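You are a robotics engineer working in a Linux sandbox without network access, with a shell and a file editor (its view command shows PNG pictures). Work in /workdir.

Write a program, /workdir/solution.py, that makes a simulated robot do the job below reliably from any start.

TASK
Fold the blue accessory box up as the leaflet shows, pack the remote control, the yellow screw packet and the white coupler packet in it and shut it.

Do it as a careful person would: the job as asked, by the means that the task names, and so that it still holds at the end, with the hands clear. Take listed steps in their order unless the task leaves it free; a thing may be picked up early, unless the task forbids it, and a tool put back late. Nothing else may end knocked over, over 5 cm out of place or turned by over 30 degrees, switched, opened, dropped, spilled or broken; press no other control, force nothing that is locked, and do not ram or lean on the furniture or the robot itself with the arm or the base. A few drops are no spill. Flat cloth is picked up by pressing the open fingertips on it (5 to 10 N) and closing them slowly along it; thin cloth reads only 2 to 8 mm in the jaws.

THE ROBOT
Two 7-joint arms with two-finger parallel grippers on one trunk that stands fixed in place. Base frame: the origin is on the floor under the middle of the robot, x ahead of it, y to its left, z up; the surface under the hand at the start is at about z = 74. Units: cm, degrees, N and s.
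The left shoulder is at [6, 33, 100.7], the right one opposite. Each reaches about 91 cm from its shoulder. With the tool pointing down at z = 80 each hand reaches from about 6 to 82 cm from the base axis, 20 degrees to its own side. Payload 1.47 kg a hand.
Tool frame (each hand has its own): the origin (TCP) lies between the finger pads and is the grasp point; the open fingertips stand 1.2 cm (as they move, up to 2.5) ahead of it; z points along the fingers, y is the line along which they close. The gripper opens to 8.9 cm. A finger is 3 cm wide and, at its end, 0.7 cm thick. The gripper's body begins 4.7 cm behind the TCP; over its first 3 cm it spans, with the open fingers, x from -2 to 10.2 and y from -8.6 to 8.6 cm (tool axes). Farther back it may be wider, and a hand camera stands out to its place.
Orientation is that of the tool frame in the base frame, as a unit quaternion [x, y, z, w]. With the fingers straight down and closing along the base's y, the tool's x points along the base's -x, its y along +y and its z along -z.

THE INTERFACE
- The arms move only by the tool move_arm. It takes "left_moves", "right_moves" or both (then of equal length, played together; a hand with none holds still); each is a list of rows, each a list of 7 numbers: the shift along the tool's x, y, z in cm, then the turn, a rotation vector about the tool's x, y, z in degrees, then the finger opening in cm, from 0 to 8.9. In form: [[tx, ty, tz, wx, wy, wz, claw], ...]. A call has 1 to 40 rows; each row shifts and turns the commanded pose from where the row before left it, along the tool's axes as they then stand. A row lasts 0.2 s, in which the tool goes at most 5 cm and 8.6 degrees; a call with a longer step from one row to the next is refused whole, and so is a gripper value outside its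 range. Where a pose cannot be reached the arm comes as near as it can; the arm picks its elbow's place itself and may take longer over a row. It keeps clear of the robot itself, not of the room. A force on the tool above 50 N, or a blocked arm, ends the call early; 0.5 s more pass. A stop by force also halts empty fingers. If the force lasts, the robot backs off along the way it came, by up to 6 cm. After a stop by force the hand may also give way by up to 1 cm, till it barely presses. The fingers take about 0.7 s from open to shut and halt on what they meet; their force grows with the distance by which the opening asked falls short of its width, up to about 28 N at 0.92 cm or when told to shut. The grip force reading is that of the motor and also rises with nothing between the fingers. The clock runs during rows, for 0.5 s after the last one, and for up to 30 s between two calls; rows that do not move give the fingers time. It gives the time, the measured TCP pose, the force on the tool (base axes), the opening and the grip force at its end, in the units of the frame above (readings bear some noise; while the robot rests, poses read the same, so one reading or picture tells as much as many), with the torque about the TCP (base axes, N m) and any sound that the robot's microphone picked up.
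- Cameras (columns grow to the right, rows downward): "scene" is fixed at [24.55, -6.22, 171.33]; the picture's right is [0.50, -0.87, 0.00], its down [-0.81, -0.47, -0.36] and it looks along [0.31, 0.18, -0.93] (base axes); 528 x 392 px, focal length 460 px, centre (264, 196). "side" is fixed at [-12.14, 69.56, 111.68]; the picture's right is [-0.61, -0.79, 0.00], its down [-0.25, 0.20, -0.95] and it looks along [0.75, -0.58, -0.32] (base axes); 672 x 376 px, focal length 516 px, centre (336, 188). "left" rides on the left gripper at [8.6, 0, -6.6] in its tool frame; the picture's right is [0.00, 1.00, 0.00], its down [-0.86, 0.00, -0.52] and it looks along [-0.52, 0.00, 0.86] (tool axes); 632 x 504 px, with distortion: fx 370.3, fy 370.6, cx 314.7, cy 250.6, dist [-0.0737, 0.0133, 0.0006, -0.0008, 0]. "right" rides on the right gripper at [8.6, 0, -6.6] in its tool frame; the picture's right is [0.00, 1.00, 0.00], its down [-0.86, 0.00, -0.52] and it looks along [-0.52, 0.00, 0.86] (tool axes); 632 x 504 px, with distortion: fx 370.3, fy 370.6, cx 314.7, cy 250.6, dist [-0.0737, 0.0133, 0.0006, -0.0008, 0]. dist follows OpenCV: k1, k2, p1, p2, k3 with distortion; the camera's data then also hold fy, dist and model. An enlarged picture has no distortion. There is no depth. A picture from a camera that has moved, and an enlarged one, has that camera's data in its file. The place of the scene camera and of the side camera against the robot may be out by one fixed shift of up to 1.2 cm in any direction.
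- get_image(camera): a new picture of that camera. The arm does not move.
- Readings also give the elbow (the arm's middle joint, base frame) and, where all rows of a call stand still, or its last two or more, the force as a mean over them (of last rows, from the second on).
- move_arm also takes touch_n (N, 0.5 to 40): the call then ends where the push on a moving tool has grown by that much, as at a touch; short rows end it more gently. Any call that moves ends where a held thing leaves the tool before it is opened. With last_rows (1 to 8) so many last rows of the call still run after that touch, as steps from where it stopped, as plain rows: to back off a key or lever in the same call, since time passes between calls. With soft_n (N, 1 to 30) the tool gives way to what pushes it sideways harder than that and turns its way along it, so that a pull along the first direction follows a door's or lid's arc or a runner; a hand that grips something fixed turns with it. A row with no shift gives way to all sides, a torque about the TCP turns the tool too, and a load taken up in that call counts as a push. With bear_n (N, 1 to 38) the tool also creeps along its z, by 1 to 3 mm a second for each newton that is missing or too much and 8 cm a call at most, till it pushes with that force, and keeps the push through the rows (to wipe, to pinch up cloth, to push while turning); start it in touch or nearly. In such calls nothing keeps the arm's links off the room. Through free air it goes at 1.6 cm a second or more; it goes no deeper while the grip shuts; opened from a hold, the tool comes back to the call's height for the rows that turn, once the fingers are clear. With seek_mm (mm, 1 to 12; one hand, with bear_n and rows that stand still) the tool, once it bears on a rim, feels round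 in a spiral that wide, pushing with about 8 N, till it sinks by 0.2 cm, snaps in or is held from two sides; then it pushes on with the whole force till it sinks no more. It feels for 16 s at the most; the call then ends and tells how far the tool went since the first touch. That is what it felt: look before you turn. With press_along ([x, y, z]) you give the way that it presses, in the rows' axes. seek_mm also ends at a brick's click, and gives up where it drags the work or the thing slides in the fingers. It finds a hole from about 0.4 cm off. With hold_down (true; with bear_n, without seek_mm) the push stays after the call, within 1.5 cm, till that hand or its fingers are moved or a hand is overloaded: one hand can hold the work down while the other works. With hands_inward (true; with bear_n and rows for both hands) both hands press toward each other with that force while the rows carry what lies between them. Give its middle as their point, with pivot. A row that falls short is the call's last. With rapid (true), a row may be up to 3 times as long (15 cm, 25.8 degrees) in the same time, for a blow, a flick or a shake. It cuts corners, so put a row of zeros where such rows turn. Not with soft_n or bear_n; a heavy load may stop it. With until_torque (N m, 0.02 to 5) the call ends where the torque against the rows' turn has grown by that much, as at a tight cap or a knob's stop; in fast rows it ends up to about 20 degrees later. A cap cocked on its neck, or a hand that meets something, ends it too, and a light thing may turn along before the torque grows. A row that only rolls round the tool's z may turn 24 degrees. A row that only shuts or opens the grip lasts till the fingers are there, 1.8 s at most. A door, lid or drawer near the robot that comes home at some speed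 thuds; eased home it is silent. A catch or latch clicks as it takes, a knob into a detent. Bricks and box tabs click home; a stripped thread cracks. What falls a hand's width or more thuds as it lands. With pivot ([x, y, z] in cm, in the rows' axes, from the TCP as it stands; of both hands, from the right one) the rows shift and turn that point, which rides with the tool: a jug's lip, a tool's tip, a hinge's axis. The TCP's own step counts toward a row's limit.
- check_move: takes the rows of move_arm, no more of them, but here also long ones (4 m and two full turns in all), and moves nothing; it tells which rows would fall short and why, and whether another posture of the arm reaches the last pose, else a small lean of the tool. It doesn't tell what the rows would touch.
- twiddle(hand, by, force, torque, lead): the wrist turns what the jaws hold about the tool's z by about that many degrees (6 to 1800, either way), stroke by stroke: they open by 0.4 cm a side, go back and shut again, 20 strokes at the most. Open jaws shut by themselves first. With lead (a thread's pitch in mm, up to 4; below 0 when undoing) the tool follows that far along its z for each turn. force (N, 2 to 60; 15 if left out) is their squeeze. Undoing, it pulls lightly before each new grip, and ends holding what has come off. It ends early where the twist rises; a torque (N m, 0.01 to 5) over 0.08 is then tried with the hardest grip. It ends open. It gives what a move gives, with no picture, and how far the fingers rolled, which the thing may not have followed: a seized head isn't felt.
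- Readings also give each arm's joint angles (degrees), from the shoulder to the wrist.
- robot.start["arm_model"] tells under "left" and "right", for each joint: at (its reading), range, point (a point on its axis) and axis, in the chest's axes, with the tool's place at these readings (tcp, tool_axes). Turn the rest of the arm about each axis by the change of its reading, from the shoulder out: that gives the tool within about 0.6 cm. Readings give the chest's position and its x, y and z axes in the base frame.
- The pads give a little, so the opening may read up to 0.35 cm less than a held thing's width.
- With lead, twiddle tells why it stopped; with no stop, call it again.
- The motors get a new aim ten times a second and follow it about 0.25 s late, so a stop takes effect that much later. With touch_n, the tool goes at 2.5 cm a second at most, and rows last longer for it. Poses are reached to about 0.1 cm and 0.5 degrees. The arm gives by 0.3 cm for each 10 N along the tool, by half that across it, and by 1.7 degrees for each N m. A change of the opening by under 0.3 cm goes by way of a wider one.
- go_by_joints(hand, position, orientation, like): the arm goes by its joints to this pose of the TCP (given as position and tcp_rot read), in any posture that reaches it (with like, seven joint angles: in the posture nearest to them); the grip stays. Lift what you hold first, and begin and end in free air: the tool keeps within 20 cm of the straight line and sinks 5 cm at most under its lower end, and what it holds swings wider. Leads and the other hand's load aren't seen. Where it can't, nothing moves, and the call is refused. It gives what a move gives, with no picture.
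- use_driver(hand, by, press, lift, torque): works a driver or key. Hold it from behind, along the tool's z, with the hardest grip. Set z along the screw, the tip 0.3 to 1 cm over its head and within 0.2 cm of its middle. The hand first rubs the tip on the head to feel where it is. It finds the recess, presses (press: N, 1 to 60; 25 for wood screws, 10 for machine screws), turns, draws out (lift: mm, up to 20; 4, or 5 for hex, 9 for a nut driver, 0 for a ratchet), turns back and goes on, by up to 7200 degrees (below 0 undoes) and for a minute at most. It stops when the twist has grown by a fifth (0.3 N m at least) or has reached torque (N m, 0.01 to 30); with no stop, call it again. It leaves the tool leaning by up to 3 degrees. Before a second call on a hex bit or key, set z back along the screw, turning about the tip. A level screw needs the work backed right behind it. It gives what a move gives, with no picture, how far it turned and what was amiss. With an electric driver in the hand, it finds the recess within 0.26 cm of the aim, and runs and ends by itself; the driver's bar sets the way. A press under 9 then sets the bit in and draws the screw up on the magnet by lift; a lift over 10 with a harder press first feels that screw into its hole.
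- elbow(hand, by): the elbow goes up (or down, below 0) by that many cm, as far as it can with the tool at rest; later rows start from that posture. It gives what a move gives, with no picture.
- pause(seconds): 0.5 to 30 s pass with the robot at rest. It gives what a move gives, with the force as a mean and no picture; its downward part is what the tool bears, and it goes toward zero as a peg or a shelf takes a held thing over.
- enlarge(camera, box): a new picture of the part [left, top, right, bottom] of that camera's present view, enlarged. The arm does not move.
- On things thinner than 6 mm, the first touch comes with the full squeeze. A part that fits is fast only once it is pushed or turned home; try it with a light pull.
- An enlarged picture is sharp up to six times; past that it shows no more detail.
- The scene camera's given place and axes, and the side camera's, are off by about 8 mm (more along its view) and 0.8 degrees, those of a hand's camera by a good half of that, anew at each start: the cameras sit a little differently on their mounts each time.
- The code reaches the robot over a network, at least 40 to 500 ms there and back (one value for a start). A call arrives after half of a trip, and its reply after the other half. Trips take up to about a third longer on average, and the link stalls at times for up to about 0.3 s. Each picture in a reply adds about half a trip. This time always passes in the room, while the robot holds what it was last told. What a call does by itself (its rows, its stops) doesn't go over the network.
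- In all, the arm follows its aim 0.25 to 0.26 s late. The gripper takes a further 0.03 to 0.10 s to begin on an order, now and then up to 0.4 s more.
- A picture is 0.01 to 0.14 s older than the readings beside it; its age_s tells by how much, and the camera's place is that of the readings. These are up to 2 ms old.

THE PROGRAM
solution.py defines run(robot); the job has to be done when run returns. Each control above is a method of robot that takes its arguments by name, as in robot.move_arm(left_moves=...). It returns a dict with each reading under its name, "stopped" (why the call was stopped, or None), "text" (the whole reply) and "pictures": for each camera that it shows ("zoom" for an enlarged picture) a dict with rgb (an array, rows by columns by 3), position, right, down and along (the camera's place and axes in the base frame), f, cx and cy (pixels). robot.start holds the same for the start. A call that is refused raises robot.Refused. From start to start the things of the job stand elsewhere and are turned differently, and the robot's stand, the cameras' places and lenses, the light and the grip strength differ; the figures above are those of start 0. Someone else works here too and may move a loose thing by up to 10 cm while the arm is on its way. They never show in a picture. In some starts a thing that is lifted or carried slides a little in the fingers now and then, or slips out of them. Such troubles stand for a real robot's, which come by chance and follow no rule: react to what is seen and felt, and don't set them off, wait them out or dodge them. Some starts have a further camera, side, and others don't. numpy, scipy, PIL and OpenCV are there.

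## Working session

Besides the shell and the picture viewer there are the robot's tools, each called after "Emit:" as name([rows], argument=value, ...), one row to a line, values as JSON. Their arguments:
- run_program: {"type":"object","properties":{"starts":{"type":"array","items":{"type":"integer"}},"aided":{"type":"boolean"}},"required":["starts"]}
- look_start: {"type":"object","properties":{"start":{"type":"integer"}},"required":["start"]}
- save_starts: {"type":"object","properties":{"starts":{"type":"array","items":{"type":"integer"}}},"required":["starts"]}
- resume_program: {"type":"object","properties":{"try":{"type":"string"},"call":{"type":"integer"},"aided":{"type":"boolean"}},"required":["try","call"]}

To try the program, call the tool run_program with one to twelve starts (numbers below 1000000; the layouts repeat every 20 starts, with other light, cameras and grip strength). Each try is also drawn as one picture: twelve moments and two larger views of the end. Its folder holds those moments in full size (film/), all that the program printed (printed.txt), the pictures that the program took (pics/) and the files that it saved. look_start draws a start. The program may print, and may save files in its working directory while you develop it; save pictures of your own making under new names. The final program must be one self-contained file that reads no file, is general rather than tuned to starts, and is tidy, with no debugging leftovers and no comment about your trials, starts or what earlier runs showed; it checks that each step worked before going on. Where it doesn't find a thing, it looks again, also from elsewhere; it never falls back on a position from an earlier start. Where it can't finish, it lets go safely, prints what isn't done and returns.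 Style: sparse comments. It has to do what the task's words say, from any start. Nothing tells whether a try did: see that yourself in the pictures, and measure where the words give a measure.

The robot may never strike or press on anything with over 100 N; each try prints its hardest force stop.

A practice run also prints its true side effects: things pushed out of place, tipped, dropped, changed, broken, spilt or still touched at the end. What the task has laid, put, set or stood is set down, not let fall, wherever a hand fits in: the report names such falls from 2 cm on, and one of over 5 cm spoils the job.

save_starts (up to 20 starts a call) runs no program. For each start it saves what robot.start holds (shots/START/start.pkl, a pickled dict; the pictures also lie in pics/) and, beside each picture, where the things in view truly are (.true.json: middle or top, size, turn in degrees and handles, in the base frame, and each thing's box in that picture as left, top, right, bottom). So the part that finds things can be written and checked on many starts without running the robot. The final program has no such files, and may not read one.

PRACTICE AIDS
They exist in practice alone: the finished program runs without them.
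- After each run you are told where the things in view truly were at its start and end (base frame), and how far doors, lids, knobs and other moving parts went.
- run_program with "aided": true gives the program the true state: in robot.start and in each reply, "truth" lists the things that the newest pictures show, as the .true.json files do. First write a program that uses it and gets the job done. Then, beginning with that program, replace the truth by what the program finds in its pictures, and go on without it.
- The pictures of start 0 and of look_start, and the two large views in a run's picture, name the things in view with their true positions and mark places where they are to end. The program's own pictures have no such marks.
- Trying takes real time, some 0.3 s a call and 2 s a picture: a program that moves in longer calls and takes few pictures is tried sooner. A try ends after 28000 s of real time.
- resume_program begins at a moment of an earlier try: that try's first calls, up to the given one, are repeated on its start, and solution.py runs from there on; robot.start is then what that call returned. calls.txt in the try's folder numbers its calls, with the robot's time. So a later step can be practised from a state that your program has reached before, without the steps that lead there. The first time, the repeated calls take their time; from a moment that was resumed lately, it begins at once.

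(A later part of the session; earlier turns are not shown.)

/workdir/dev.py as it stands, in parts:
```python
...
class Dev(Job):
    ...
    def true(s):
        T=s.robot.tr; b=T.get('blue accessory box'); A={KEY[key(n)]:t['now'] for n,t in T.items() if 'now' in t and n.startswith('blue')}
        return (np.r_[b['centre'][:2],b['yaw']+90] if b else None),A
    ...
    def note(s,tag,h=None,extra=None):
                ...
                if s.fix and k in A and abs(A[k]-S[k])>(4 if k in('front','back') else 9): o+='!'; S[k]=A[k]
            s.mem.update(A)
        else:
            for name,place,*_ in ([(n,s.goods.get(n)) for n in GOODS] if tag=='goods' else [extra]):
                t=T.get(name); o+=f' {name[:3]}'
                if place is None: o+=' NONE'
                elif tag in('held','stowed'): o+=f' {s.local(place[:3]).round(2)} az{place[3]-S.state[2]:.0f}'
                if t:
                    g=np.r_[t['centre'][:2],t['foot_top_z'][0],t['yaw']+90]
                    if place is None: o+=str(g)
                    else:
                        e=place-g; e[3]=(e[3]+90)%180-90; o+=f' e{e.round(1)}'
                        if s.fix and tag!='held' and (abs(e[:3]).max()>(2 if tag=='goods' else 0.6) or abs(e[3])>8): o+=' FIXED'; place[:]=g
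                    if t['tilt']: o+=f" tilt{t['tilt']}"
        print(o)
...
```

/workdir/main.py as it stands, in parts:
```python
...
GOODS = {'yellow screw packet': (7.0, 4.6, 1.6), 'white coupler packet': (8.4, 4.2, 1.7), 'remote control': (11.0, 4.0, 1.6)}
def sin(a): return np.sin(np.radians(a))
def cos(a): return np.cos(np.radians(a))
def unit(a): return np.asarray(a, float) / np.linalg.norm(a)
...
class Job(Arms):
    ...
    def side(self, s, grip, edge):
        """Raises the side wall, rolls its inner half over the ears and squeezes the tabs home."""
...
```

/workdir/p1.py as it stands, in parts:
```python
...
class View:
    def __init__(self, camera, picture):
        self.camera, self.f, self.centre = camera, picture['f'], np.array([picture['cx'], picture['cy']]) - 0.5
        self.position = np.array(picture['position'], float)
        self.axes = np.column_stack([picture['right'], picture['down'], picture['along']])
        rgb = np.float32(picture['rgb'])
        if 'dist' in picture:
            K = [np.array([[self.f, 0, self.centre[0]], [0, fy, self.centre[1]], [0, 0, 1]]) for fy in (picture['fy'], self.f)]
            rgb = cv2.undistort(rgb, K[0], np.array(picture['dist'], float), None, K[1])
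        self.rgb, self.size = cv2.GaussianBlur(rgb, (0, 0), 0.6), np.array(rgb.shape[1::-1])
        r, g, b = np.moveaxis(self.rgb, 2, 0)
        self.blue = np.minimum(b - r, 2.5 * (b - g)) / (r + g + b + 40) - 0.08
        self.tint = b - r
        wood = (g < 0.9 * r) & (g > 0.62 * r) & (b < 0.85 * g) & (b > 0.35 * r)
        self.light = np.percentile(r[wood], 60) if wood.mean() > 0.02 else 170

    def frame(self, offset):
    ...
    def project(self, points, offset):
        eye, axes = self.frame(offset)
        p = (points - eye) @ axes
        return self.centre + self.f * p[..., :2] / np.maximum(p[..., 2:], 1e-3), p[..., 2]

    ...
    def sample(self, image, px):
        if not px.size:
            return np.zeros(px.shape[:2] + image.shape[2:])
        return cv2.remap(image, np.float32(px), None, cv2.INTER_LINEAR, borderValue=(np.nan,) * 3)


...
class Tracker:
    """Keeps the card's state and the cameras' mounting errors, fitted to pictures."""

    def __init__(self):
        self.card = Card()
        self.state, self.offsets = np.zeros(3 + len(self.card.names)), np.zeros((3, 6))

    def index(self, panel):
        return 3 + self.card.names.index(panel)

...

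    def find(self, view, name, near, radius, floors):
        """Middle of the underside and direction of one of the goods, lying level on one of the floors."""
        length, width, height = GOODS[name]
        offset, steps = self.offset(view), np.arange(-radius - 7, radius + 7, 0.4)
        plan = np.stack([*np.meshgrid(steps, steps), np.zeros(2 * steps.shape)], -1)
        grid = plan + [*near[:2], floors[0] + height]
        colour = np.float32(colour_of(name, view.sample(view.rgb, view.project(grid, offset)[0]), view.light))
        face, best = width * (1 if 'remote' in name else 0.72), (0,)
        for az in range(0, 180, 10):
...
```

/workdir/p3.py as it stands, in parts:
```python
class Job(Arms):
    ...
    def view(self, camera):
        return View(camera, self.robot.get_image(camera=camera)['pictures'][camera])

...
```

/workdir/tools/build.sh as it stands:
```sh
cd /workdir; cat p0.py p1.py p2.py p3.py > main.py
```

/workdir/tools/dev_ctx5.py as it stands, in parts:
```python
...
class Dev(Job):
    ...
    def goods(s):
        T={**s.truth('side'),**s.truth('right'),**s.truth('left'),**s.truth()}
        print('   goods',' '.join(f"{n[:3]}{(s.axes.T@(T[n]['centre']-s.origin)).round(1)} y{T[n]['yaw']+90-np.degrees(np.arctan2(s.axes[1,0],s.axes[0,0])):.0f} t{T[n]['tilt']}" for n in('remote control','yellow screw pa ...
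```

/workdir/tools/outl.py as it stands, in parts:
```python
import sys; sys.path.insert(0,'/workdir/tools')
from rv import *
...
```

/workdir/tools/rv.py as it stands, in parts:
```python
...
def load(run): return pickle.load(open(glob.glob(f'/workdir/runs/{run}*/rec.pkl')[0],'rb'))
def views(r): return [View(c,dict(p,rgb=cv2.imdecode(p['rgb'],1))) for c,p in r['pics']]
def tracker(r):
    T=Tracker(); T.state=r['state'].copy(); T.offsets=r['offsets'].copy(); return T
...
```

View /tmp/m.png

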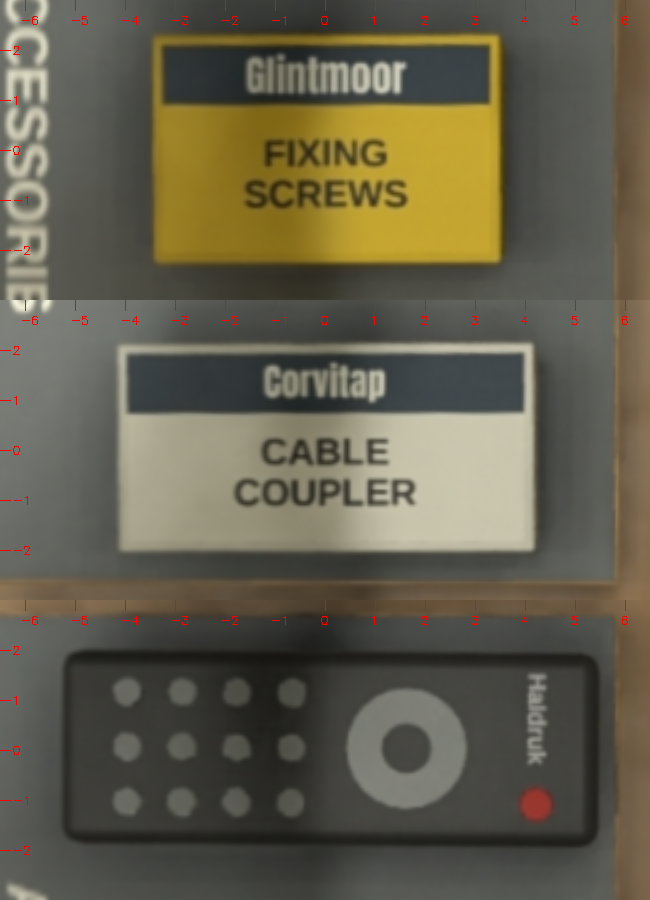

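View /tmp/n.png

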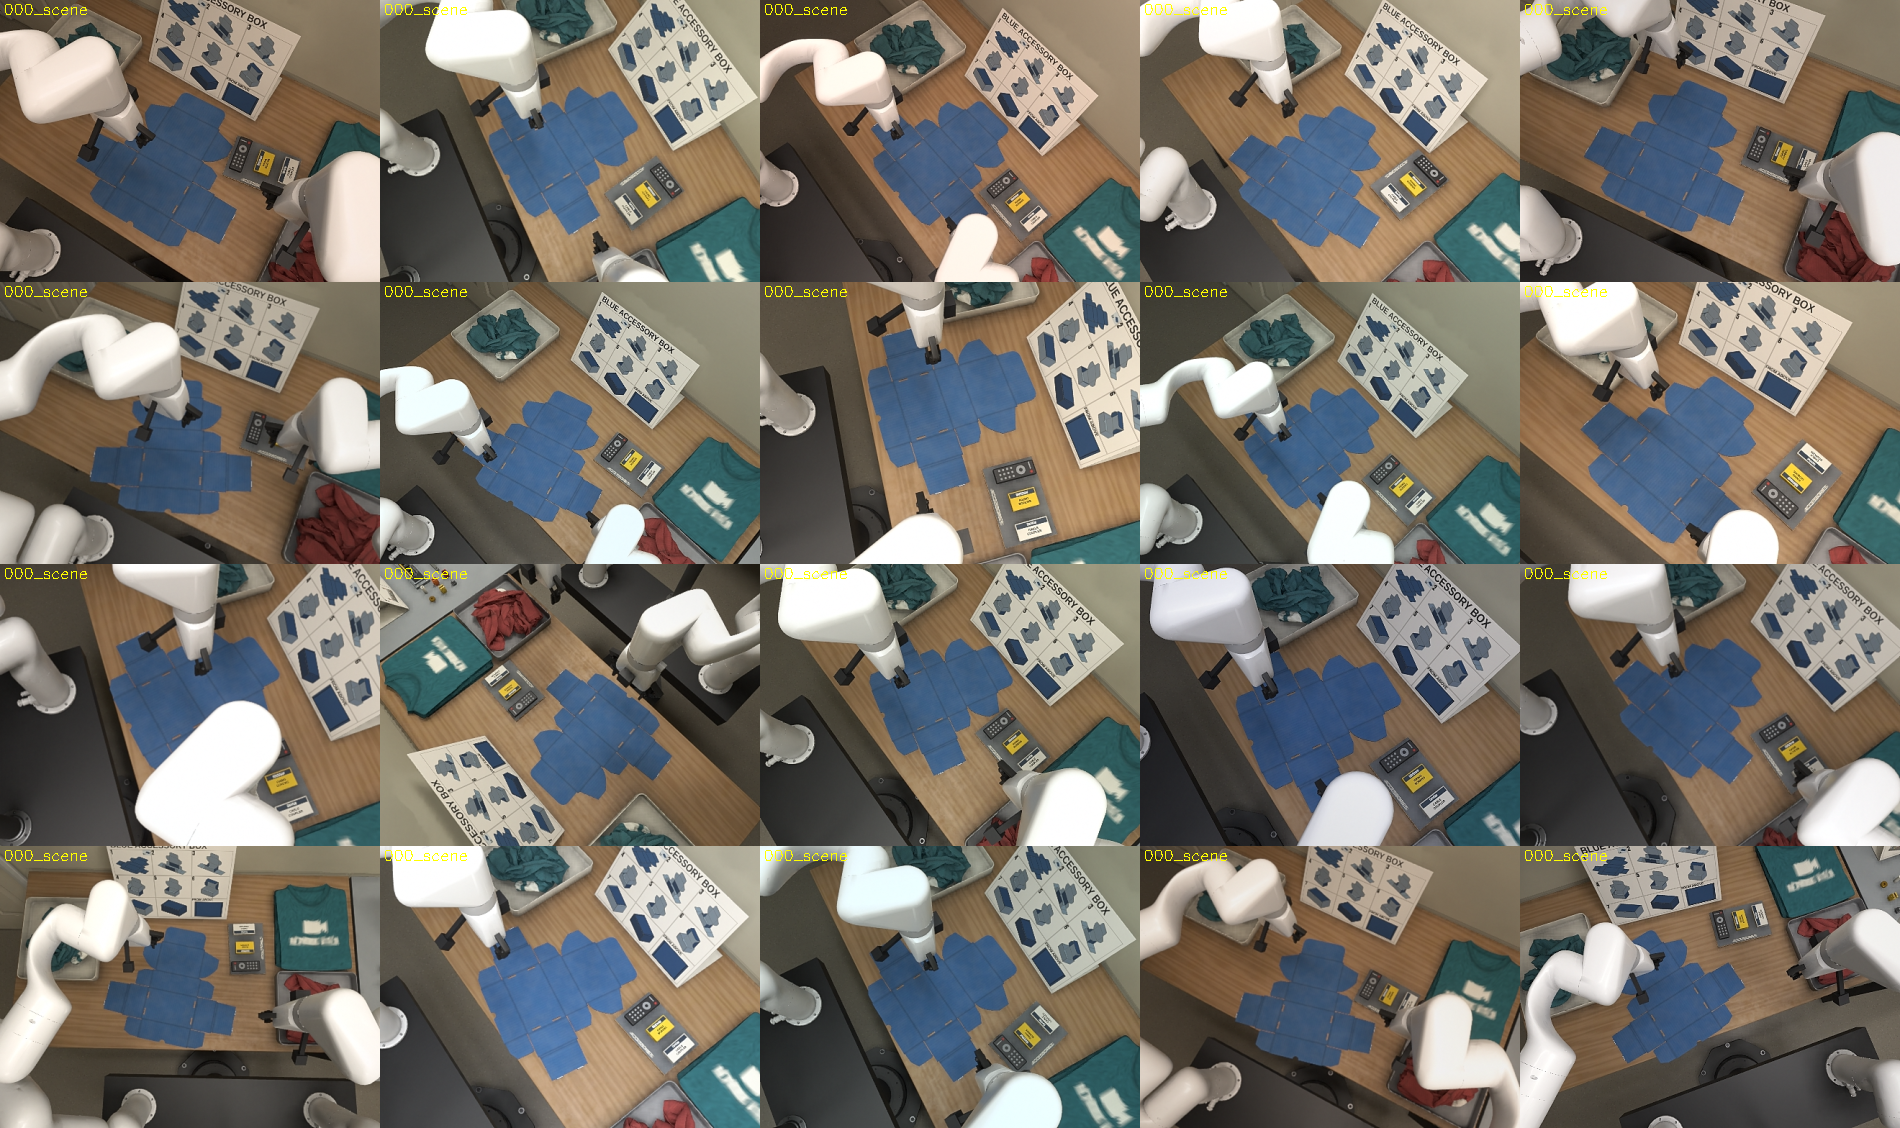

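```bash
cd /workdir && cp p1.py tools/p1_ctx6.py && cp p3.py tools/p3_ctx6.py && python - <<'E'
s=open('p1.py').read()
i=s.index('    def find(self, view, name')
s=s[:i]+'''    def find(self, view, name, near, radius, floors, least=0.55):
        """Middle of the underside and direction of one of the goods, lying level on one of the floors."""
        length, width, height = GOODS[name]
        offset, steps = self.offset(view), np.arange(-radius - 6, radius + 6, 0.25)
        plan = np.stack([*np.meshgrid(steps, steps), np.zeros(2 * steps.shape)], -1)
        grid = plan + [*near[:2], floors[0] + height]
        rgb = np.nan_to_num(view.sample(view.rgb, view.project(grid, offset)[0]), nan=view.light / 2)
        colour, grey = np.float32(colour_of(name, rgb, view.light)), cv2.GaussianBlur(np.log(rgb[..., 1] + 10), (0, 0), 0.6)
        patch, best = 0.25 * np.arange(-26, 27) + 0.25j * np.arange(-26, 27)[:, None], (0,)
        for az in range(0, 360, 6):
            p = patch * np.exp(-1j * np.radians(az))
            out = np.maximum(abs(p.real) - length / 2, abs(p.imag) - width / 2)
            inside, ring = (out < 0) / (out < 0).sum(), (out > 0.4) & (out < 1.2)
            pattern = cv2.GaussianBlur(print_of(name, p), (0, 0), 0.6)
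            pattern -= (pattern * inside).sum()
            spread = (cv2.filter2D(grey ** 2, -1, inside) - cv2.filter2D(grey, -1, inside) ** 2).clip(0.003)
            likeness = cv2.filter2D(grey, -1, pattern * inside) / np.sqrt(spread * (pattern ** 2 * inside).sum())
            tint = cv2.filter2D(colour, -1, inside - 0.5 * ring / ring.sum())
            score = (0.7 * likeness + 0.6 * tint.clip(-1, 0.5)) * (tint > 0.1) * (np.linalg.norm(plan, axis=2) < radius)
            best = max(best, (score.max(), *grid.reshape(-1, 3)[score.argmax(), :2], az))
        self.quality = best[0]
        if best[0] < least:
            return None
        ticks = np.linspace(-0.42, 0.42, 10)
        border = np.array([[[t * length + 0.5j * s * width, 0.1j * s], [0.5 * s * length + 1j * t * width, 0.1 * s]]
                           for t in ticks for s in (1, -1)]).reshape(-1, 2)
        face = (length * np.linspace(-0.48, 0.48, 40) + 1j * width * np.linspace(-0.48, 0.48, 20)[:, None]).ravel()
        pattern = unit(print_of(name, face) - print_of(name, face).mean())
        x, y, az = best[1:]
        for shift, turn in ((0.7, 4.5), (0.2, 1.5)):
            k = np.linspace(-1, 1, 7)
            tries = np.stack(np.meshgrid(x + shift * k, y + shift * k, az + turn * k, floors), -1).reshape(-1, 4)

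            def sampled(p):
                p = p * np.exp(1j * np.radians(tries[:, 2:3]))
                p = np.stack([p.real + tries[:, :1], p.imag + tries[:, 1:2], 0 * p.real + tries[:, 3:] + height], -1)
                return np.log(view.sample(view.rgb, view.project(p, offset)[0]) + 10)
            contrast = np.nan_to_num(np.linalg.norm(sampled(border @ [1, 1]) - sampled(border @ [1, -1]), axis=2)).clip(0, 0.5)
            grey = sampled(face)[..., 1]
            grey = np.nan_to_num(grey - np.nanmean(grey, 1, keepdims=True))
            x, y, az, z = tries[(grey @ pattern / np.linalg.norm(grey, axis=1) + contrast.mean(1)).argmax()]
        return np.array([x, y, z, az])


def print_of(name, p):
    """The brightness of the top of one of the goods at places given as complex numbers."""
    length, width, _ = GOODS[name]
    a, b = p.real, p.imag
    if 'remote' in name:
        keys = (np.hypot((a + 0.25) % 1.1 - 0.55, (b + 0.55) % 1.1 - 0.55) < 0.28) & (abs(a + 2.45) < 2.2) & (abs(b) < 1.6)
        return 1.0 * (keys | (abs(abs(p - 1.5) - 0.85) < 0.35)) - 0.7 * ((abs(a) > 5.15) | (abs(b) > 1.7))
    b_band = abs(b - width / 2 + 0.78)
    return 0.5 * ((abs(a) < 1.4) & (b_band < 0.3)) - ((abs(a) < length / 2 - 0.2) & (b_band < 0.6)) - 0.3 * ((abs(a) < 1.5) & (abs(b + 0.45) < 0.7))


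def colour_of(name, rgb, light):
    r, g, b = np.moveaxis(rgb, 2, 0)
    high, low = rgb.max(2), rgb.min(2)
    if 'yellow' in name:
        return (g - b > 0.45 * (high + 10)) & (g > 0.68 * r)
    if 'white' in name:
        return (low > 0.6 * light) & (low > 0.72 * high)
    return (high < 0.6 * light) & (high - low < 0.25 * high + 6)


'''
open('p1.py','w').write(s)
E
sh tools/build.sh; cat > tools/tg.py <<'E'
# offline test of the goods finder on recorded pictures
import sys; sys.path.insert(0,'/workdir/tools')
from rv import *
def err(place,t):
    if place is None: return 'NONE'
    e=place-np.r_[t['centre'][:2],t['foot_top_z'][0],t['yaw']+90]; e[3]=(e[3]+90)%180-90; return str(e.round(1))
for run in sys.argv[1:]:
    if run=='shots':
        for i in range(20):
            S=pickle.load(open(f'/workdir/shots/{i}/start.pkl','rb')); v=View('scene',S['pictures']['scene']); T=Tracker()
            tr=json.load(open(glob.glob(f'/workdir/shots/{i}/pics/*scene.true.json')[0])); tr={t['name']:t for t in (tr if isinstance(tr,list) else tr['things'])}
            print(i,*[f"{n[:3]} {err(T.find(v,n,[66,-9],30,[75]),tr[n]) if n in tr else ('absent',T.find(v,n,[66,-9],30,[75]) is None)} q{T.quality:.2f}" for n in GOODS])
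        continue
    for r in load(run):
        if r['tag'] not in('goods','found','held','stowed'): continue
        T=tracker(r)
        if not r['pics']: r['pics']=prev['pics'][:1]
        v=views(r)[-1]; o=f"{run} {r['n']} {r['tag']}"; t0=time.time()
        for n in (GOODS if r['tag']=='goods' else [r['extra'][0]]):
            t=r['truth'].get(n)
            if not t: continue
            a={'goods':([66,-9],35,[75]),'found':(np.array(t['centre'])+[1,1,0],12,[75,74]),'stowed':(T.state,9,[74.3])}.get(r['tag']) or (r['extra'][2],3,[r['extra'][2][2]])
            o+=f" {n[:3]} {err(T.find(v,n,*a),t)} q{T.quality:.2f}"
        print(o,'%.1fs'%(time.time()-t0))
        prev=r
E
python - <<'E'
s=open('/workdir/tools/tg.py').read()
s=s.replace("        if r['tag'] not in('goods','found','held','stowed'): continue\n","        if r['tag'] not in('goods','found','held','stowed'): prev=r; continue\n")
open('/workdir/tools/tg.py','w').write(s)
E
python tools/tg.py 044_start0 044_start5 044_start9 shots
```

```text
044_start0 18 goods yel [ 0.2 -1.1  0.   0.5] q0.86 whi [0.  0.2 0.  0.5] q0.89 rem [0.  0.3 0.  0.5] q0.80 10.1s
044_start5 18 goods yel [-0.3 -1.5  0.  -0.5] q0.86 whi [-17.   -6.    0.   -5.5] q0.90 rem [-0.3  0.   0.  -0.5] q0.83 7.3s
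044_start5 142 goods yel [-0.2 -1.5  0.   0.5] q0.88 whi [-0.5 -0.1  0.   0. ] q0.91 rem [-0.3 -0.1  0.  -0.5] q0.80 6.7s
044_start5 144 found yel [-0.1 -1.4  0.   0.5] q0.80 0.7s
044_start5 150 held yel [-0.4  0.9  0.3 22.5] q0.67 0.3s
044_start5 157 stowed yel [-0.2 -1.3  0.   0. ] q0.88 0.5s
044_start5 159 found whi [-0.1  0.   0.   0. ] q0.88 0.7s
044_start5 166 held whi [-0.3 -1.5 -0.1 -0.5] q0.67 0.3s
044_start5 173 stowed whi [-0.3 -1.5  0.  -1. ] q0.87 0.5s
044_start5 175 found rem [-0.5  0.  -1.   0. ] q0.74 0.7s
044_start5 181 held rem [-0.  -0.1  0.2 -0.5] q0.66 0.5s
044_start5 187 stowed rem [ 0.  -0.1  0.  -0.5] q0.91 0.5s
044_start9 18 goods yel [ 1.3 -0.   0.   0. ] q0.86 whi [-0.1  0.1  0.   0. ] q0.90 rem [-0.2  0.1  0.   0. ] q0.89 8.6s
0 yel [ 0.5 -2.5  0.   0. ] q0.87 whi [ 0.2 -1.1  0.   0. ] q0.92 rem [ 0.5 -1.1  0.  -0.5] q0.83
1 yel [-1.5  0.   0.   0. ] q0.88 whi [0.1 0.2 0.  0. ] q0.89 rem [-0.1  0.2  0.   0. ] q0.83
2 yel [ 0.2 -1.5  0.  -0.5] q0.87 whi [ 0.2 -0.   0.  -0.5] q0.92 rem [ 0.3 -0.1  0.  -0.5] q0.91
3 yel [0.2 2.  0.  0. ] q0.89 whi [ 33.2   8.8   0.  -77.5] q0.88 rem [ 1.6  1.8  0.  -0.5] q0.79
4 yel [ 0.9 -0.4  0.   0. ] q0.87 whi [39. 12.  0. -3.] q0.86 rem [ 0.9 -0.3  0.  -0.5] q0.92
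5 yel NONE q0.00 whi [35.9 11.   0.  -8. ] q0.87 rem [-1.8 -0.7  0.   0. ] q0.77
6 yel [-2.1  2.4  0.   1. ] q0.86 whi [-1.8  2.4  0.   1. ] q0.91 rem [-2.4  2.2  0.   1. ] q0.81
7 yel [-0.9 -0.8  0.  -0.5] q0.89 whi [-1.   0.6  0.  -0.5] q0.91 rem [-0.9  0.5  0.  -0.5] q0.90
8 yel [-0.8 -1.6  0.   0.5] q0.89 whi [-0.8 -0.2  0.   0.5] q0.93 rem [-0.8 -0.2  0.   0. ] q0.92
9 yel [1.  1.7 0.  0. ] q0.86 whi [-0.4  1.9  0.  -0.5] q0.90 rem [-0.5  1.9  0.   0. ] q0.89
10 yel [ 1.9 -0.9  0.   0.5] q0.89 whi [2.  0.4 0.  0. ] q0.89 rem NONE q0.41
11 yel [-1.1 -1.   0.  -2. ] q0.86 whi [-1.1  0.5  0.  -1. ] q0.89 rem [-0.8  0.3  0.  -1. ] q0.86
12 yel [-1.8 -0.4  0.   0. ] q0.88 whi [-1.7  1.1  0.   0. ] q0.91 rem [-1.8  0.8  0.   0. ] q0.88
13 yel [-0.1  1.2  0.   0.5] q0.89 whi [0.  1.2 0.  0.5] q0.94 rem [-0.2  1.2  0.   0. ] q0.88
14 yel [-0.3 -1.8  0.  -0.5] q0.86 whi [ 3.1 -8.2  0.  11. ] q0.87 rem [-0.3 -0.5  0.  -0.5] q0.84
15 yel [ 3.  -0.7  0.  -1.5] q0.87 whi [ 1.5 -0.7  0.   0.5] q0.89 rem [ 1.5 -0.5  0.   0. ] q0.85
16 yel [2.3 0.7 0.  0.5] q0.88 whi [2.1 2.1 0.  0.5] q0.91 rem [2.2 2.2 0.  0.5] q0.85
17 yel [ 1.5  0.4  0.  -0.5] q0.88 whi [ 0.2  0.1  0.  -0.5] q0.93 rem [-0.2  0.1  0.  -0.5] q0.92
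18 yel [ 0.2 -1.9  0.  -0.5] q0.86 whi [-2.8 -8.7  0.  17. ] q0.85 rem [ 0.1 -0.6  0.   0.5] q0.83
19 yel [ 0.4 -0.1  0.  -1. ] q0.87 whi [ 0.5  1.4  0.  -0.5] q0.93 rem [0.6 1.5 0.  0. ] q0.83
```

```bash
cd /workdir && python - <<'E'
s=open('p1.py').read()
i=s.index('    def find(self, view, name'); j=s.index('def print_of')
s=s[:i]+'''    def blobs(self, view, name, near, radius, z):
        """Places and directions where a patch has the colour and size of one of the goods."""
        length, width, height = GOODS[name]
        steps = np.arange(-radius - 7, radius + 7, 0.4)
        plan = steps + 1j * steps[:, None]
        grid = np.stack([plan.real + near[0], plan.imag + near[1], np.full(plan.shape, z + height)], -1)
        colour = np.float32(colour_of(name, view.sample(view.rgb, view.project(grid, self.offset(view))[0]), view.light))
        patch, scores = 0.4 * np.arange(-18, 19) + 0.4j * np.arange(-18, 19)[:, None], []
        for az in range(0, 180, 10):
            p = patch * np.exp(-1j * np.radians(az))
            out = np.maximum(abs(p.real) - length / 2, abs(p.imag) - width / 2)
            inside, ring = out < 0, (out > 0.4) & (out < 1.3)
            scores.append(cv2.filter2D(colour, -1, inside / inside.sum() - 0.7 * ring / ring.sum()))
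        score = np.max(scores, 0) * (abs(plan) < radius)
        for _ in range(6):
            best = np.unravel_index(score.argmax(), score.shape)
            if score[best] > 0.2:
                yield *grid[best][:2], 10 * np.argmax(scores, 0)[best]
            score[abs(plan - plan[best]) < 3] = 0

    def settle(self, view, name, x, y, az, floors, shift, turn):
        """Moves the print and outline of one of the goods to where they match best."""
        length, width, height = GOODS[name]
        k = np.linspace(-1, 1, 7)
        tries = np.stack(np.meshgrid(x + shift * k, y + shift * k, floors, az + turn * k[::2]), -1).reshape(-1, 4)

        def sampled(p):
            p = p * np.exp(1j * np.radians(tries[:, 3:]))
            p = np.stack([p.real + tries[:, :1], p.imag + tries[:, 1:2], 0 * p.real + tries[:, 2:3] + height], -1)
            return np.log(view.sample(view.rgb, view.project(p, self.offset(view))[0]) + 10)

        border = np.array([[[t * length + 0.5j * s * width, 1j * s], [0.5 * s * length + 1j * t * width, s]]
                           for t in np.linspace(-0.42, 0.42, 10) for s in (1, -1)]).reshape(-1, 2)
        blur = max(0.1, shift / 5)
        score = np.nan_to_num(np.linalg.norm(sampled(border @ [1, blur]) - sampled(border @ [1, -blur]), axis=2)).clip(0, 0.5).mean(1)
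        face = length * np.linspace(-0.48, 0.48, 42) + 1j * width * np.linspace(-0.48, 0.48, 21)[:, None]
        grey = np.nan_to_num(sampled(face.ravel())[..., 1], nan=4).reshape(-1, *face.shape)
        pair = [a.reshape(-1, 7, 3, 21, 2).mean((2, 4)) for a in (grey, print_of(name, face))]
        for axis in ((1, 2), 2):
            a, b = [c - c.mean(axis, keepdims=True) for c in pair]
            score += (a * b).sum((1, 2)) / np.sqrt((a ** 2 + 1e-3).sum((1, 2)) * (b ** 2).sum())
        return score.max(), *tries[score.argmax()]

    def find(self, view, name, near, radius, floors):
        """Middle of the underside and direction of one of the goods, lying level on one of the floors."""
        fits = [self.settle(view, name, x, y, az + flip, floors[:1], 1.3, 9)
                for x, y, az in self.blobs(view, name, near, radius, floors[0]) for flip in (0, 180)]
        score, x, y, z, az = max(fits, default=np.zeros(5))
        self.quality = np.sort([f[0] for f in fits] + [0, 0])[:-3:-1]
        if score < 1.2:
            return None
        for shift, turn in ((0.6, 4.5), (0.2, 1.5)):
            _, x, y, z, az = self.settle(view, name, x, y, az, floors, shift, turn)
        return np.array([x, y, z, az])


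'''+s[j:]
open('p1.py','w').write(s)
E
sed -i 's/q{T.quality:.2f}/q{np.round(T.quality,1)}/g' tools/tg.py; sh tools/build.sh; python tools/tg.py 044_start0 044_start5 044_start9 shots
```

```text
044_start0 18 goods yel [0.  0.2 0.  1. ] q[1.9 1.6] whi [-0.   0.2  0.   0. ] q[2.1 1.5] rem [0.2 0.3 0.  0. ] q[2.1 1. ] 2.1s
044_start5 18 goods yel [-0.4 -0.1  0.  -1. ] q[2.  1.5] whi [-0.4 -0.1  0.   0. ] q[2.  1.4] rem [-0.2 -0.   0.  -1. ] q[1.8 1.1] 2.3s
044_start5 142 goods yel [-0.3 -0.2  0.   0. ] q[1.8 1.5] whi [-0.5 -0.1  0.   0. ] q[2.2 1.6] rem [-0.2 -0.1  0.  -1. ] q[1.7 1. ] 2.5s
044_start5 144 found yel [-0.2 -0.1  0.   0. ] q[1.6 1.3] 0.7s
044_start5 150 held yel NONE q[1.1 1.1] 0.3s
044_start5 157 stowed yel [-0.1 -0.1  0.   0. ] q[2.1 1.6] 0.4s
044_start5 159 found whi NONE q[1.1 1. ] 0.5s
044_start5 166 held whi NONE q[1.2 1. ] 0.2s
044_start5 173 stowed whi [-0.3 -0.1  0.   0. ] q[1.7 1.4] 0.5s
044_start5 175 found rem [-0. -0.  0. -1.] q[1.9 0.9] 0.7s
044_start5 181 held rem NONE q[1.1 0.8] 0.4s
044_start5 187 stowed rem [ 0.  -0.1  0.  -1. ] q[2.1 1.5] 0.5s
044_start9 18 goods yel [-0.1  0.2  0.   0. ] q[2.  1.6] whi NONE q[1.2 1.1] rem [-0.2  0.2  0.   0. ] q[2.2 1.3] 1.6s
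0 yel [ 0.3 -1.2  0.  -1. ] q[1.8 1.6] whi [ 0.3 -1.1  0.   0. ] q[2. 1.] rem NONE q[1. 1.]
1 yel [-0.   0.2  0.   0. ] q[1.9 1.5] whi [ 11.3 -21.5   0.   -8. ] q[1.3 1.1] rem [-0.1  0.2  0.   0. ] q[2.1 1.2]
2 yel [ 0.1 -0.1  0.  -1. ] q[1.9 1.6] whi [ 0.1 -0.   0.   0. ] q[2.  1.4] rem [ 0.3 -0.1  0.  -1. ] q[1.9 1.1]
3 yel [1.7 1.9 0.  0. ] q[2.  1.7] whi [ 11.3 -22.3   0.    3. ] q[1.3 1.2] rem [1.6 1.8 0.  0. ] q[2.1 1.2]
4 yel [ 0.9 -0.4  0.   0. ] q[2.  1.4] whi NONE q[1.2 1.1] rem NONE q[1.1 0.8]
5 yel NONE q[0 0] whi [-14.7  -9.9   0.   -4. ] q[1.3 1. ] rem [-1.8 -0.7  0.   0. ] q[1.6 1. ]
6 yel [-2.1  2.3  0.   1. ] q[1.9 1.4] whi [  2.1 -12.6   0.   88. ] q[1.2 1.2] rem [-2.2  2.2  0.   1. ] q[1.7 1.1]
7 yel [-0.9  0.5  0.   0. ] q[1.8 1.4] whi [-1.   0.6  0.  -1. ] q[1.9 1.4] rem [-0.8  0.5  0.  -1. ] q[2.1 1.1]
8 yel [-0.8 -0.2  0.   1. ] q[1.9 1.5] whi [  8.4 -22.7   0.  -85. ] q[1.3 1.3] rem [-0.8 -0.2  0.   0. ] q[1.9 1.1]
9 yel [-0.3  1.9  0.   0. ] q[2.  1.5] whi NONE q[1.1 0.9] rem [-0.3  1.9  0.   0. ] q[2.2 1.2]
10 yel [1.9 0.5 0.  1. ] q[1.9 1.5] whi NONE q[1. 1.] rem NONE q[1.1 0.9]
11 yel [-1.   0.4  0.  -1. ] q[2.  1.5] whi [-1.2  0.4  0.  -1. ] q[1.4 1.2] rem NONE q[1.  0.9]
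12 yel [-1.7  0.9  0.   0. ] q[1.9 1.5] whi [ 13.3 -18.8   0.   83. ] q[1.2 1.1] rem NONE q[1.  0.9]
13 yel [-0.1  1.2  0.   0. ] q[2.  1.6] whi [-0.   1.2  0.   1. ] q[2.  1.5] rem [-0.1  1.2  0.   1. ] q[1.9 1.2]
14 yel [-0.3 -0.4  0.   0. ] q[1.9 1.6] whi [ 18.3  42.4   0.  -84. ] q[1.4 1.3] rem [-0.3 -0.5  0.   0. ] q[2.1 1.1]
15 yel [ 1.6 -0.6  0.  -1. ] q[1.9 1.5] whi [ -2.4 -30.8   0.    2. ] q[1.3 1.3] rem [ 1.5 -0.4  0.   0. ] q[1.9 1.1]
16 yel [2.2 2.  0.  0. ] q[1.9 1.7] whi [  5.7 -12.6   0.   89. ] q[1.3 1.1] rem [2.3 2.2 0.  1. ] q[2. 1.]
17 yel [0.1 0.1 0.  0. ] q[1.9 1.5] whi [ 0.2  0.1  0.  -1. ] q[1.4 1.3] rem [-0.2  0.1  0.   0. ] q[2.  1.2]
18 yel [ 0.2 -0.6  0.   0. ] q[1.9 1.5] whi [ 0.2 -0.4  0.  -1. ] q[1.6 1.2] rem [ 0.2 -0.6  0.   0. ] q[1.7 1.1]
19 yel [ 0.6  1.4  0.  -1. ] q[2.  1.5] whi [ 0.5  1.4  0.  -1. ] q[2.1 1.4] rem [0.6 1.5 0.  0. ] q[1.9 1. ]
```

```bash
cd /workdir && python - <<'E'
s=open('p1.py').read()
i=s.index('    def blobs(self'); j=s.index('    def settle')
s=s[:i]+'''    def blobs(self, view, name, near, radius, z):
        """Places and directions where a patch of the size of one of the goods stands out in its colour on all sides."""
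        length, width, height = GOODS[name]
        steps = np.arange(-radius - 7, radius + 7, 0.4)
        plan = steps + 1j * steps[:, None]
        grid = np.stack([plan.real + near[0], plan.imag + near[1], np.full(plan.shape, z + height)], -1)
        rgb = np.log(view.sample(view.rgb, view.project(grid, self.offset(view))[0]) + 10)
        colour = np.nan_to_num(rgb[..., 1] - rgb[..., 2] if 'yellow' in name else rgb.min(2) if 'white' in name
                               else rgb.min(2) - 2 * rgb.max(2), nan=0.3 if 'yellow' in name else 4.5 if 'white' in name else -5)
        patch, scores = 0.4 * np.arange(-18, 19) + 0.4j * np.arange(-18, 19)[:, None], []
        for az in range(0, 180, 10):
            p = patch * np.exp(-1j * np.radians(az))
            a, b = abs(p.real) - length / 2, abs(p.imag) - width / 2 + 0.6 * ('packet' in name)
            inside, ring = np.maximum(a, b) < 0, abs(np.maximum(a, b) - 0.7) < 0.4
            sides = [ring & side for s in (1, -1) for side in ((b < 0) & (s * p.real > 0), (a < 0) & (s * p.imag > 0))]
            scores.append(np.min([cv2.filter2D(colour, -1, inside / inside.sum() - side / side.sum()) for side in sides], 0))
        score = np.max(scores, 0) * (abs(plan) < radius)
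        for _ in range(6):
            best = np.unravel_index(score.argmax(), score.shape)
            if score[best] > 0.08:
                yield *grid[best][:2], 10 * np.argmax(scores, 0)[best]
            score[abs(plan - plan[best]) < 3] = 0

'''+s[j:]
s=s[:s.index('def colour_of')]
s=s.replace('''        wood = (g < 0.9 * r) & (g > 0.62 * r) & (b < 0.85 * g) & (b > 0.35 * r)
        self.light = np.percentile(r[wood], 60) if wood.mean() > 0.02 else 170
''','')
s=s.replace('''        fits = [self.settle(view, name, x, y, az + flip, floors[:1], 1.3, 9)
                for x, y, az in self.blobs(view, name, near, radius, floors[0]) for flip in (0, 180)]
''','''        fits, aside = [], 0.6 * ('packet' in name)
        for x, y, line in self.blobs(view, name, near, radius, floors[0]) if radius else [near[[0, 1, 3]]]:
            for az in (line, line + 180):
                fit = self.settle(view, name, x - aside * sin(az), y + aside * cos(az), floors[0], az, floors[:1], 1.2, 9)
                fits.append(self.settle(view, name, *fit[1:], floors, 0.45, 4.5))
''').replace('''        for shift, turn in ((0.6, 4.5), (0.2, 1.5)):
            _, x, y, z, az = self.settle(view, name, x, y, az, floors, shift, turn)
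        return np.array([x, y, z, az])''','''        return np.array(self.settle(view, name, x, y, z, az, floors, 0.2, 1.5)[1:])''').replace("def settle(self, view, name, x, y, az, floors","def settle(self, view, name, x, y, z, az, floors")
open('p1.py','w').write(s)
s=open('tools/tg.py').read()
s=s.replace("(r['extra'][2],3,[r['extra'][2][2]])","(np.r_[r['extra'][2][:3],0],0,[r['extra'][2][2]])")
open('tools/tg.py','w').write(s)
E
sh tools/build.sh; python tools/tg.py 044_start0 044_start5 044_start9 shots
```

```text
044_start0 18 goods yel [0.  0.2 0.  1. ] q[2.2 1.6] whi [0.  0.2 0.  1. ] q[2.2 1.6] rem NONE q[0.9 0.8] 5.2s
044_start5 18 goods yel [-0.4 -0.2  0.   0. ] q[2.1 1.5] whi [-0.4 -0.1  0.  -1. ] q[2.2 1.6] rem NONE q[1.  0.9] 6.1s
044_start5 142 goods yel [-0.4 -0.1  0.   0. ] q[2.  1.5] whi [-0.5 -0.1  0.   0. ] q[2.2 1.5] rem NONE q[0.8 0.7] 5.9s
044_start5 144 found yel [-0.2 -0.1  0.   0. ] q[1.8 1.3] 1.9s
044_start5 150 held yel NONE q[1.  0.9] 0.2s
044_start5 157 stowed yel [-0.1 -0.1  0.   0. ] q[2.2 1.6] 0.7s
044_start5 159 found whi [-0.2 -0.   0.  -1. ] q[2.  1.4] 1.6s
044_start5 166 held whi [-1.3 -2.1 -0.1 -2. ] q[1.3 1.3] 0.2s
044_start5 173 stowed whi [-0.3 -0.1  0.   0. ] q[2.  1.4] 1.2s
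044_start5 175 found rem NONE q[0.8 0.6] 1.5s
044_start5 181 held rem [ 0.1 -0.1  0.2  0. ] q[1.2 1.1] 0.2s
044_start5 187 stowed rem [-0.3 -0.1  0.  -1. ] q[1.4 1.2] 1.2s
044_start9 18 goods yel [-0.   0.2  0.   0. ] q[2.2 1.6] whi [-0.   0.1  0.   0. ] q[2.2 1.6] rem NONE q[0.9 0.9] 3.8s
0 yel [ 0.3 -1.2  0.  -1. ] q[2.1 1.6] whi [ 0.3 -1.1  0.   0. ] q[2.1 1.3] rem NONE q[0.9 0.8]
1 yel [-0.1  0.3  0.   0. ] q[2.  1.5] whi [0.1 0.2 0.  0. ] q[2.1 1.6] rem NONE q[0.6 0.5]
2 yel [ 0.1 -0.1  0.  -1. ] q[2.  1.7] whi [ 0.1 -0.   0.   0. ] q[2.2 1.7] rem NONE q[0.8 0.7]
3 yel [1.7 1.9 0.  0. ] q[2.  1.7] whi [1.7 1.9 0.  0. ] q[2.1 1.5] rem [  1.9   1.7   0.  -13. ] q[1.2 0.8]
4 yel [ 0.9 -0.5  0.   1. ] q[2.  1.4] whi [ 19.4  31.4   0.  -67. ] q[1.2 1.2] rem NONE q[0.8 0.8]
5 yel NONE q[0.9 0.6] whi [ 13.3  30.4   0.  -78. ] q[1.3 1.3] rem NONE q[1.  0.8]
6 yel [-2.1  2.3  0.   1. ] q[2.1 1.5] whi [-1.9  2.3  0.   1. ] q[2.2 1.6] rem NONE q[0.8 0.6]
7 yel [-1.   0.5  0.   0. ] q[2.1 1.6] whi [-1.1  0.5  0.  -1. ] q[2.2 1.5] rem NONE q[0.7 0.7]
8 yel [-0.9 -0.2  0.   1. ] q[2.  1.6] whi [-0.8 -0.2  0.   1. ] q[2.2 1.6] rem NONE q[0.7 0.6]
9 yel [-0.3  1.9  0.   0. ] q[2.1 1.5] whi [-0.3  1.9  0.   0. ] q[2.2 1.6] rem NONE q[0.8 0.7]
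10 yel [1.9 0.4 0.  0. ] q[1.9 1.6] whi [ 20.5  33.2   0.  -79. ] q[1.2 1.1] rem NONE q[0.7 0.7]
11 yel [-1.   0.3  0.  -1. ] q[2.  1.5] whi [-1.2  0.4  0.  -1. ] q[2.2 1.4] rem NONE q[0.7 0.6]
12 yel [-1.8  0.9  0.   0. ] q[2.  1.6] whi [-1.7  1.1  0.  -5. ] q[1.6 1.2] rem NONE q[0.7 0.7]
13 yel [-0.1  1.2  0.   0. ] q[2.1 1.6] whi [-0.   1.2  0.   0. ] q[2.2 1.5] rem NONE q[0.8 0.7]
14 yel [-0.3 -0.4  0.   0. ] q[1.9 1.6] whi [ 19.1  28.5   0.  -77. ] q[1.3 1.2] rem NONE q[0.7 0.6]
15 yel [ 1.6 -0.7  0.  -1. ] q[2.  1.5] whi [ 1.6 -0.7  0.   0. ] q[2.1 1.6] rem NONE q[0.8 0.7]
16 yel [2.2 2.  0.  0. ] q[1.9 1.6] whi [2.1 2.  0.  0. ] q[2.1 1.6] rem NONE q[0.8 0.8]
17 yel [ 0.1  0.1  0.  -1. ] q[2.  1.6] whi [ 0.3  0.1  0.  -1. ] q[2.1 1.6] rem NONE q[0.8 0.7]
18 yel [ 0.2 -0.6  0.   0. ] q[1.9 1.4] whi [ 22.2  15.9   0.  -30. ] q[1.2 1.2] rem NONE q[0.6 0.6]
19 yel [ 0.5  1.3  0.  -1. ] q[2.  1.5] whi [ 0.5  1.4  0.  -1. ] q[2.2 1.5] rem NONE q[0.9 0.8]
```

```bash
cd /workdir && python - <<'E'
s=open('p1.py').read()
old=s[s.index("        rgb = np.log(view.sample(view.rgb, view.project(grid"):s.index("        patch, scores = 0.4")]
new='''        rgb = np.log(np.nan_to_num(view.sample(view.rgb, view.project(grid, self.offset(view))[0]), nan=100) + 10)
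        colour = rgb[..., 1] - rgb[..., 2] if 'yellow' in name else rgb.min(2) if 'white' in name else -rgb.max(2)
        colour = cv2.morphologyEx(colour, cv2.MORPH_CLOSE, np.ones((3, 3)))
'''
s=s.replace(old,new).replace("if score[best] > 0.08","if score[best] > 0.03").replace("if score < 1.2:","if score < (1.45 if radius else 1):")
open('p1.py','w').write(s)
E
sh tools/build.sh; python tools/tg.py 044_start0 044_start5 044_start9 shots | sed 's/yel.*whi/whi/'
```

```text
044_start0 18 goods whi [-0.   0.2  0.   0. ] q[2.2 1.6] rem [0.1 0.3 0.  1. ] q[2.1 1. ] 4.6s
044_start5 18 goods whi [-0.4 -0.1  0.   0. ] q[2.2 1.6] rem [-0.2 -0.1  0.  -1. ] q[2.1 1. ] 3.6s
044_start5 142 goods whi [-0.5 -0.1  0.   0. ] q[2.2 1.5] rem [-0.2 -0.1  0.   0. ] q[2. 1.] 4.6s
044_start5 144 found yel [-0.2 -0.1  0.   0. ] q[1.8 1.3] 2.0s
044_start5 150 held yel [ 0.  -0.1  0.3  0. ] q[1.  0.9] 0.2s
044_start5 157 stowed yel [-0.1 -0.   0.   0. ] q[2.1 1.6] 0.7s
044_start5 159 found whi [-0.2 -0.   0.   0. ] q[2.  1.4] 1.4s
044_start5 166 held whi [-1.3 -2.1 -0.1 -2. ] q[1.3 1.3] 0.2s
044_start5 173 stowed whi [-0.3 -0.1  0.   0. ] q[2.  1.4] 1.0s
044_start5 175 found rem [-0. -0.  0. -1.] q[1.8 0.9] 2.8s
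044_start5 181 held rem [ 0.1 -0.1  0.2  0. ] q[1.2 1.1] 0.2s
044_start5 187 stowed rem NONE q[0.8 0.8] 1.7s
044_start9 18 goods whi [-0.   0.1  0.   0. ] q[2.2 1.6] rem [-0.1  0.2  0.   0. ] q[2.2 1.4] 5.0s
0 whi [ 0.3 -1.1  0.   0. ] q[2.1 1.2] rem [ 0.5 -1.1  0.   0. ] q[2.1 1. ]
1 whi [ 0.   0.2  0.  -1. ] q[2.1 1.6] rem [-0.1  0.2  0.   0. ] q[2.1 1.2]
2 whi [ 0.2 -0.   0.   0. ] q[2.2 1.7] rem [ 0.2 -0.1  0.   0. ] q[2.1 1.2]
3 whi [1.7 1.9 0.  0. ] q[2.1 1.5] rem [1.6 1.8 0.  0. ] q[2.1 1.2]
4 whi NONE q[1.2 1.2] rem [ 1.  -0.4  0.   0. ] q[2.1 1. ]
5 whi NONE q[1.3 1.3] rem NONE q[0.9 0.9]
6 whi [-1.9  2.3  0.   1. ] q[2.2 1.6] rem [-2.2  2.2  0.   1. ] q[2.  1.1]
7 whi [-1.   0.5  0.  -1. ] q[2.2 1.5] rem [-0.7  0.5  0.  -1. ] q[2.1 1.2]
8 whi [-0.7 -0.2  0.   1. ] q[2.2 1.6] rem [-0.8 -0.2  0.   0. ] q[2.1 1.1]
9 whi [-0.4  1.9  0.   0. ] q[2.2 1.6] rem [-0.3  1.9  0.   0. ] q[2.2 1.3]
10 whi NONE q[1.3 1.1] rem NONE q[0.3 0.3]
11 whi [-1.2  0.4  0.  -5. ] q[1.8 1.2] rem NONE q[0.8 0.6]
12 whi [-1.7  1.1  0.  -5. ] q[1.6 1.2] rem [-1.7  0.8  0.   0. ] q[2.  1.1]
13 whi [-0.   1.2  0.   0. ] q[2.2 1.5] rem [-0.1  1.2  0.   1. ] q[2.1 1.1]
14 whi NONE q[1.3 1.2] rem [-0.3 -0.4  0.   0. ] q[2. 1.]
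15 whi [ 1.6 -0.7  0.   0. ] q[2.1 1.6] rem NONE q[1.  0.8]
16 whi [2.2 2.  0.  3. ] q[1.8 1.4] rem [2.3 2.2 0.  1. ] q[2.1 1. ]
17 whi [ 0.2  0.1  0.  -1. ] q[2.1 1.6] rem NONE q[0.9 0.5]
18 whi NONE q[1.3 1.2] rem NONE q[0.6 0.5]
19 whi [ 0.5  1.4  0.  -1. ] q[2.2 1.5] rem [0.6 1.5 0.  0. ] q[2.1 1. ]
```

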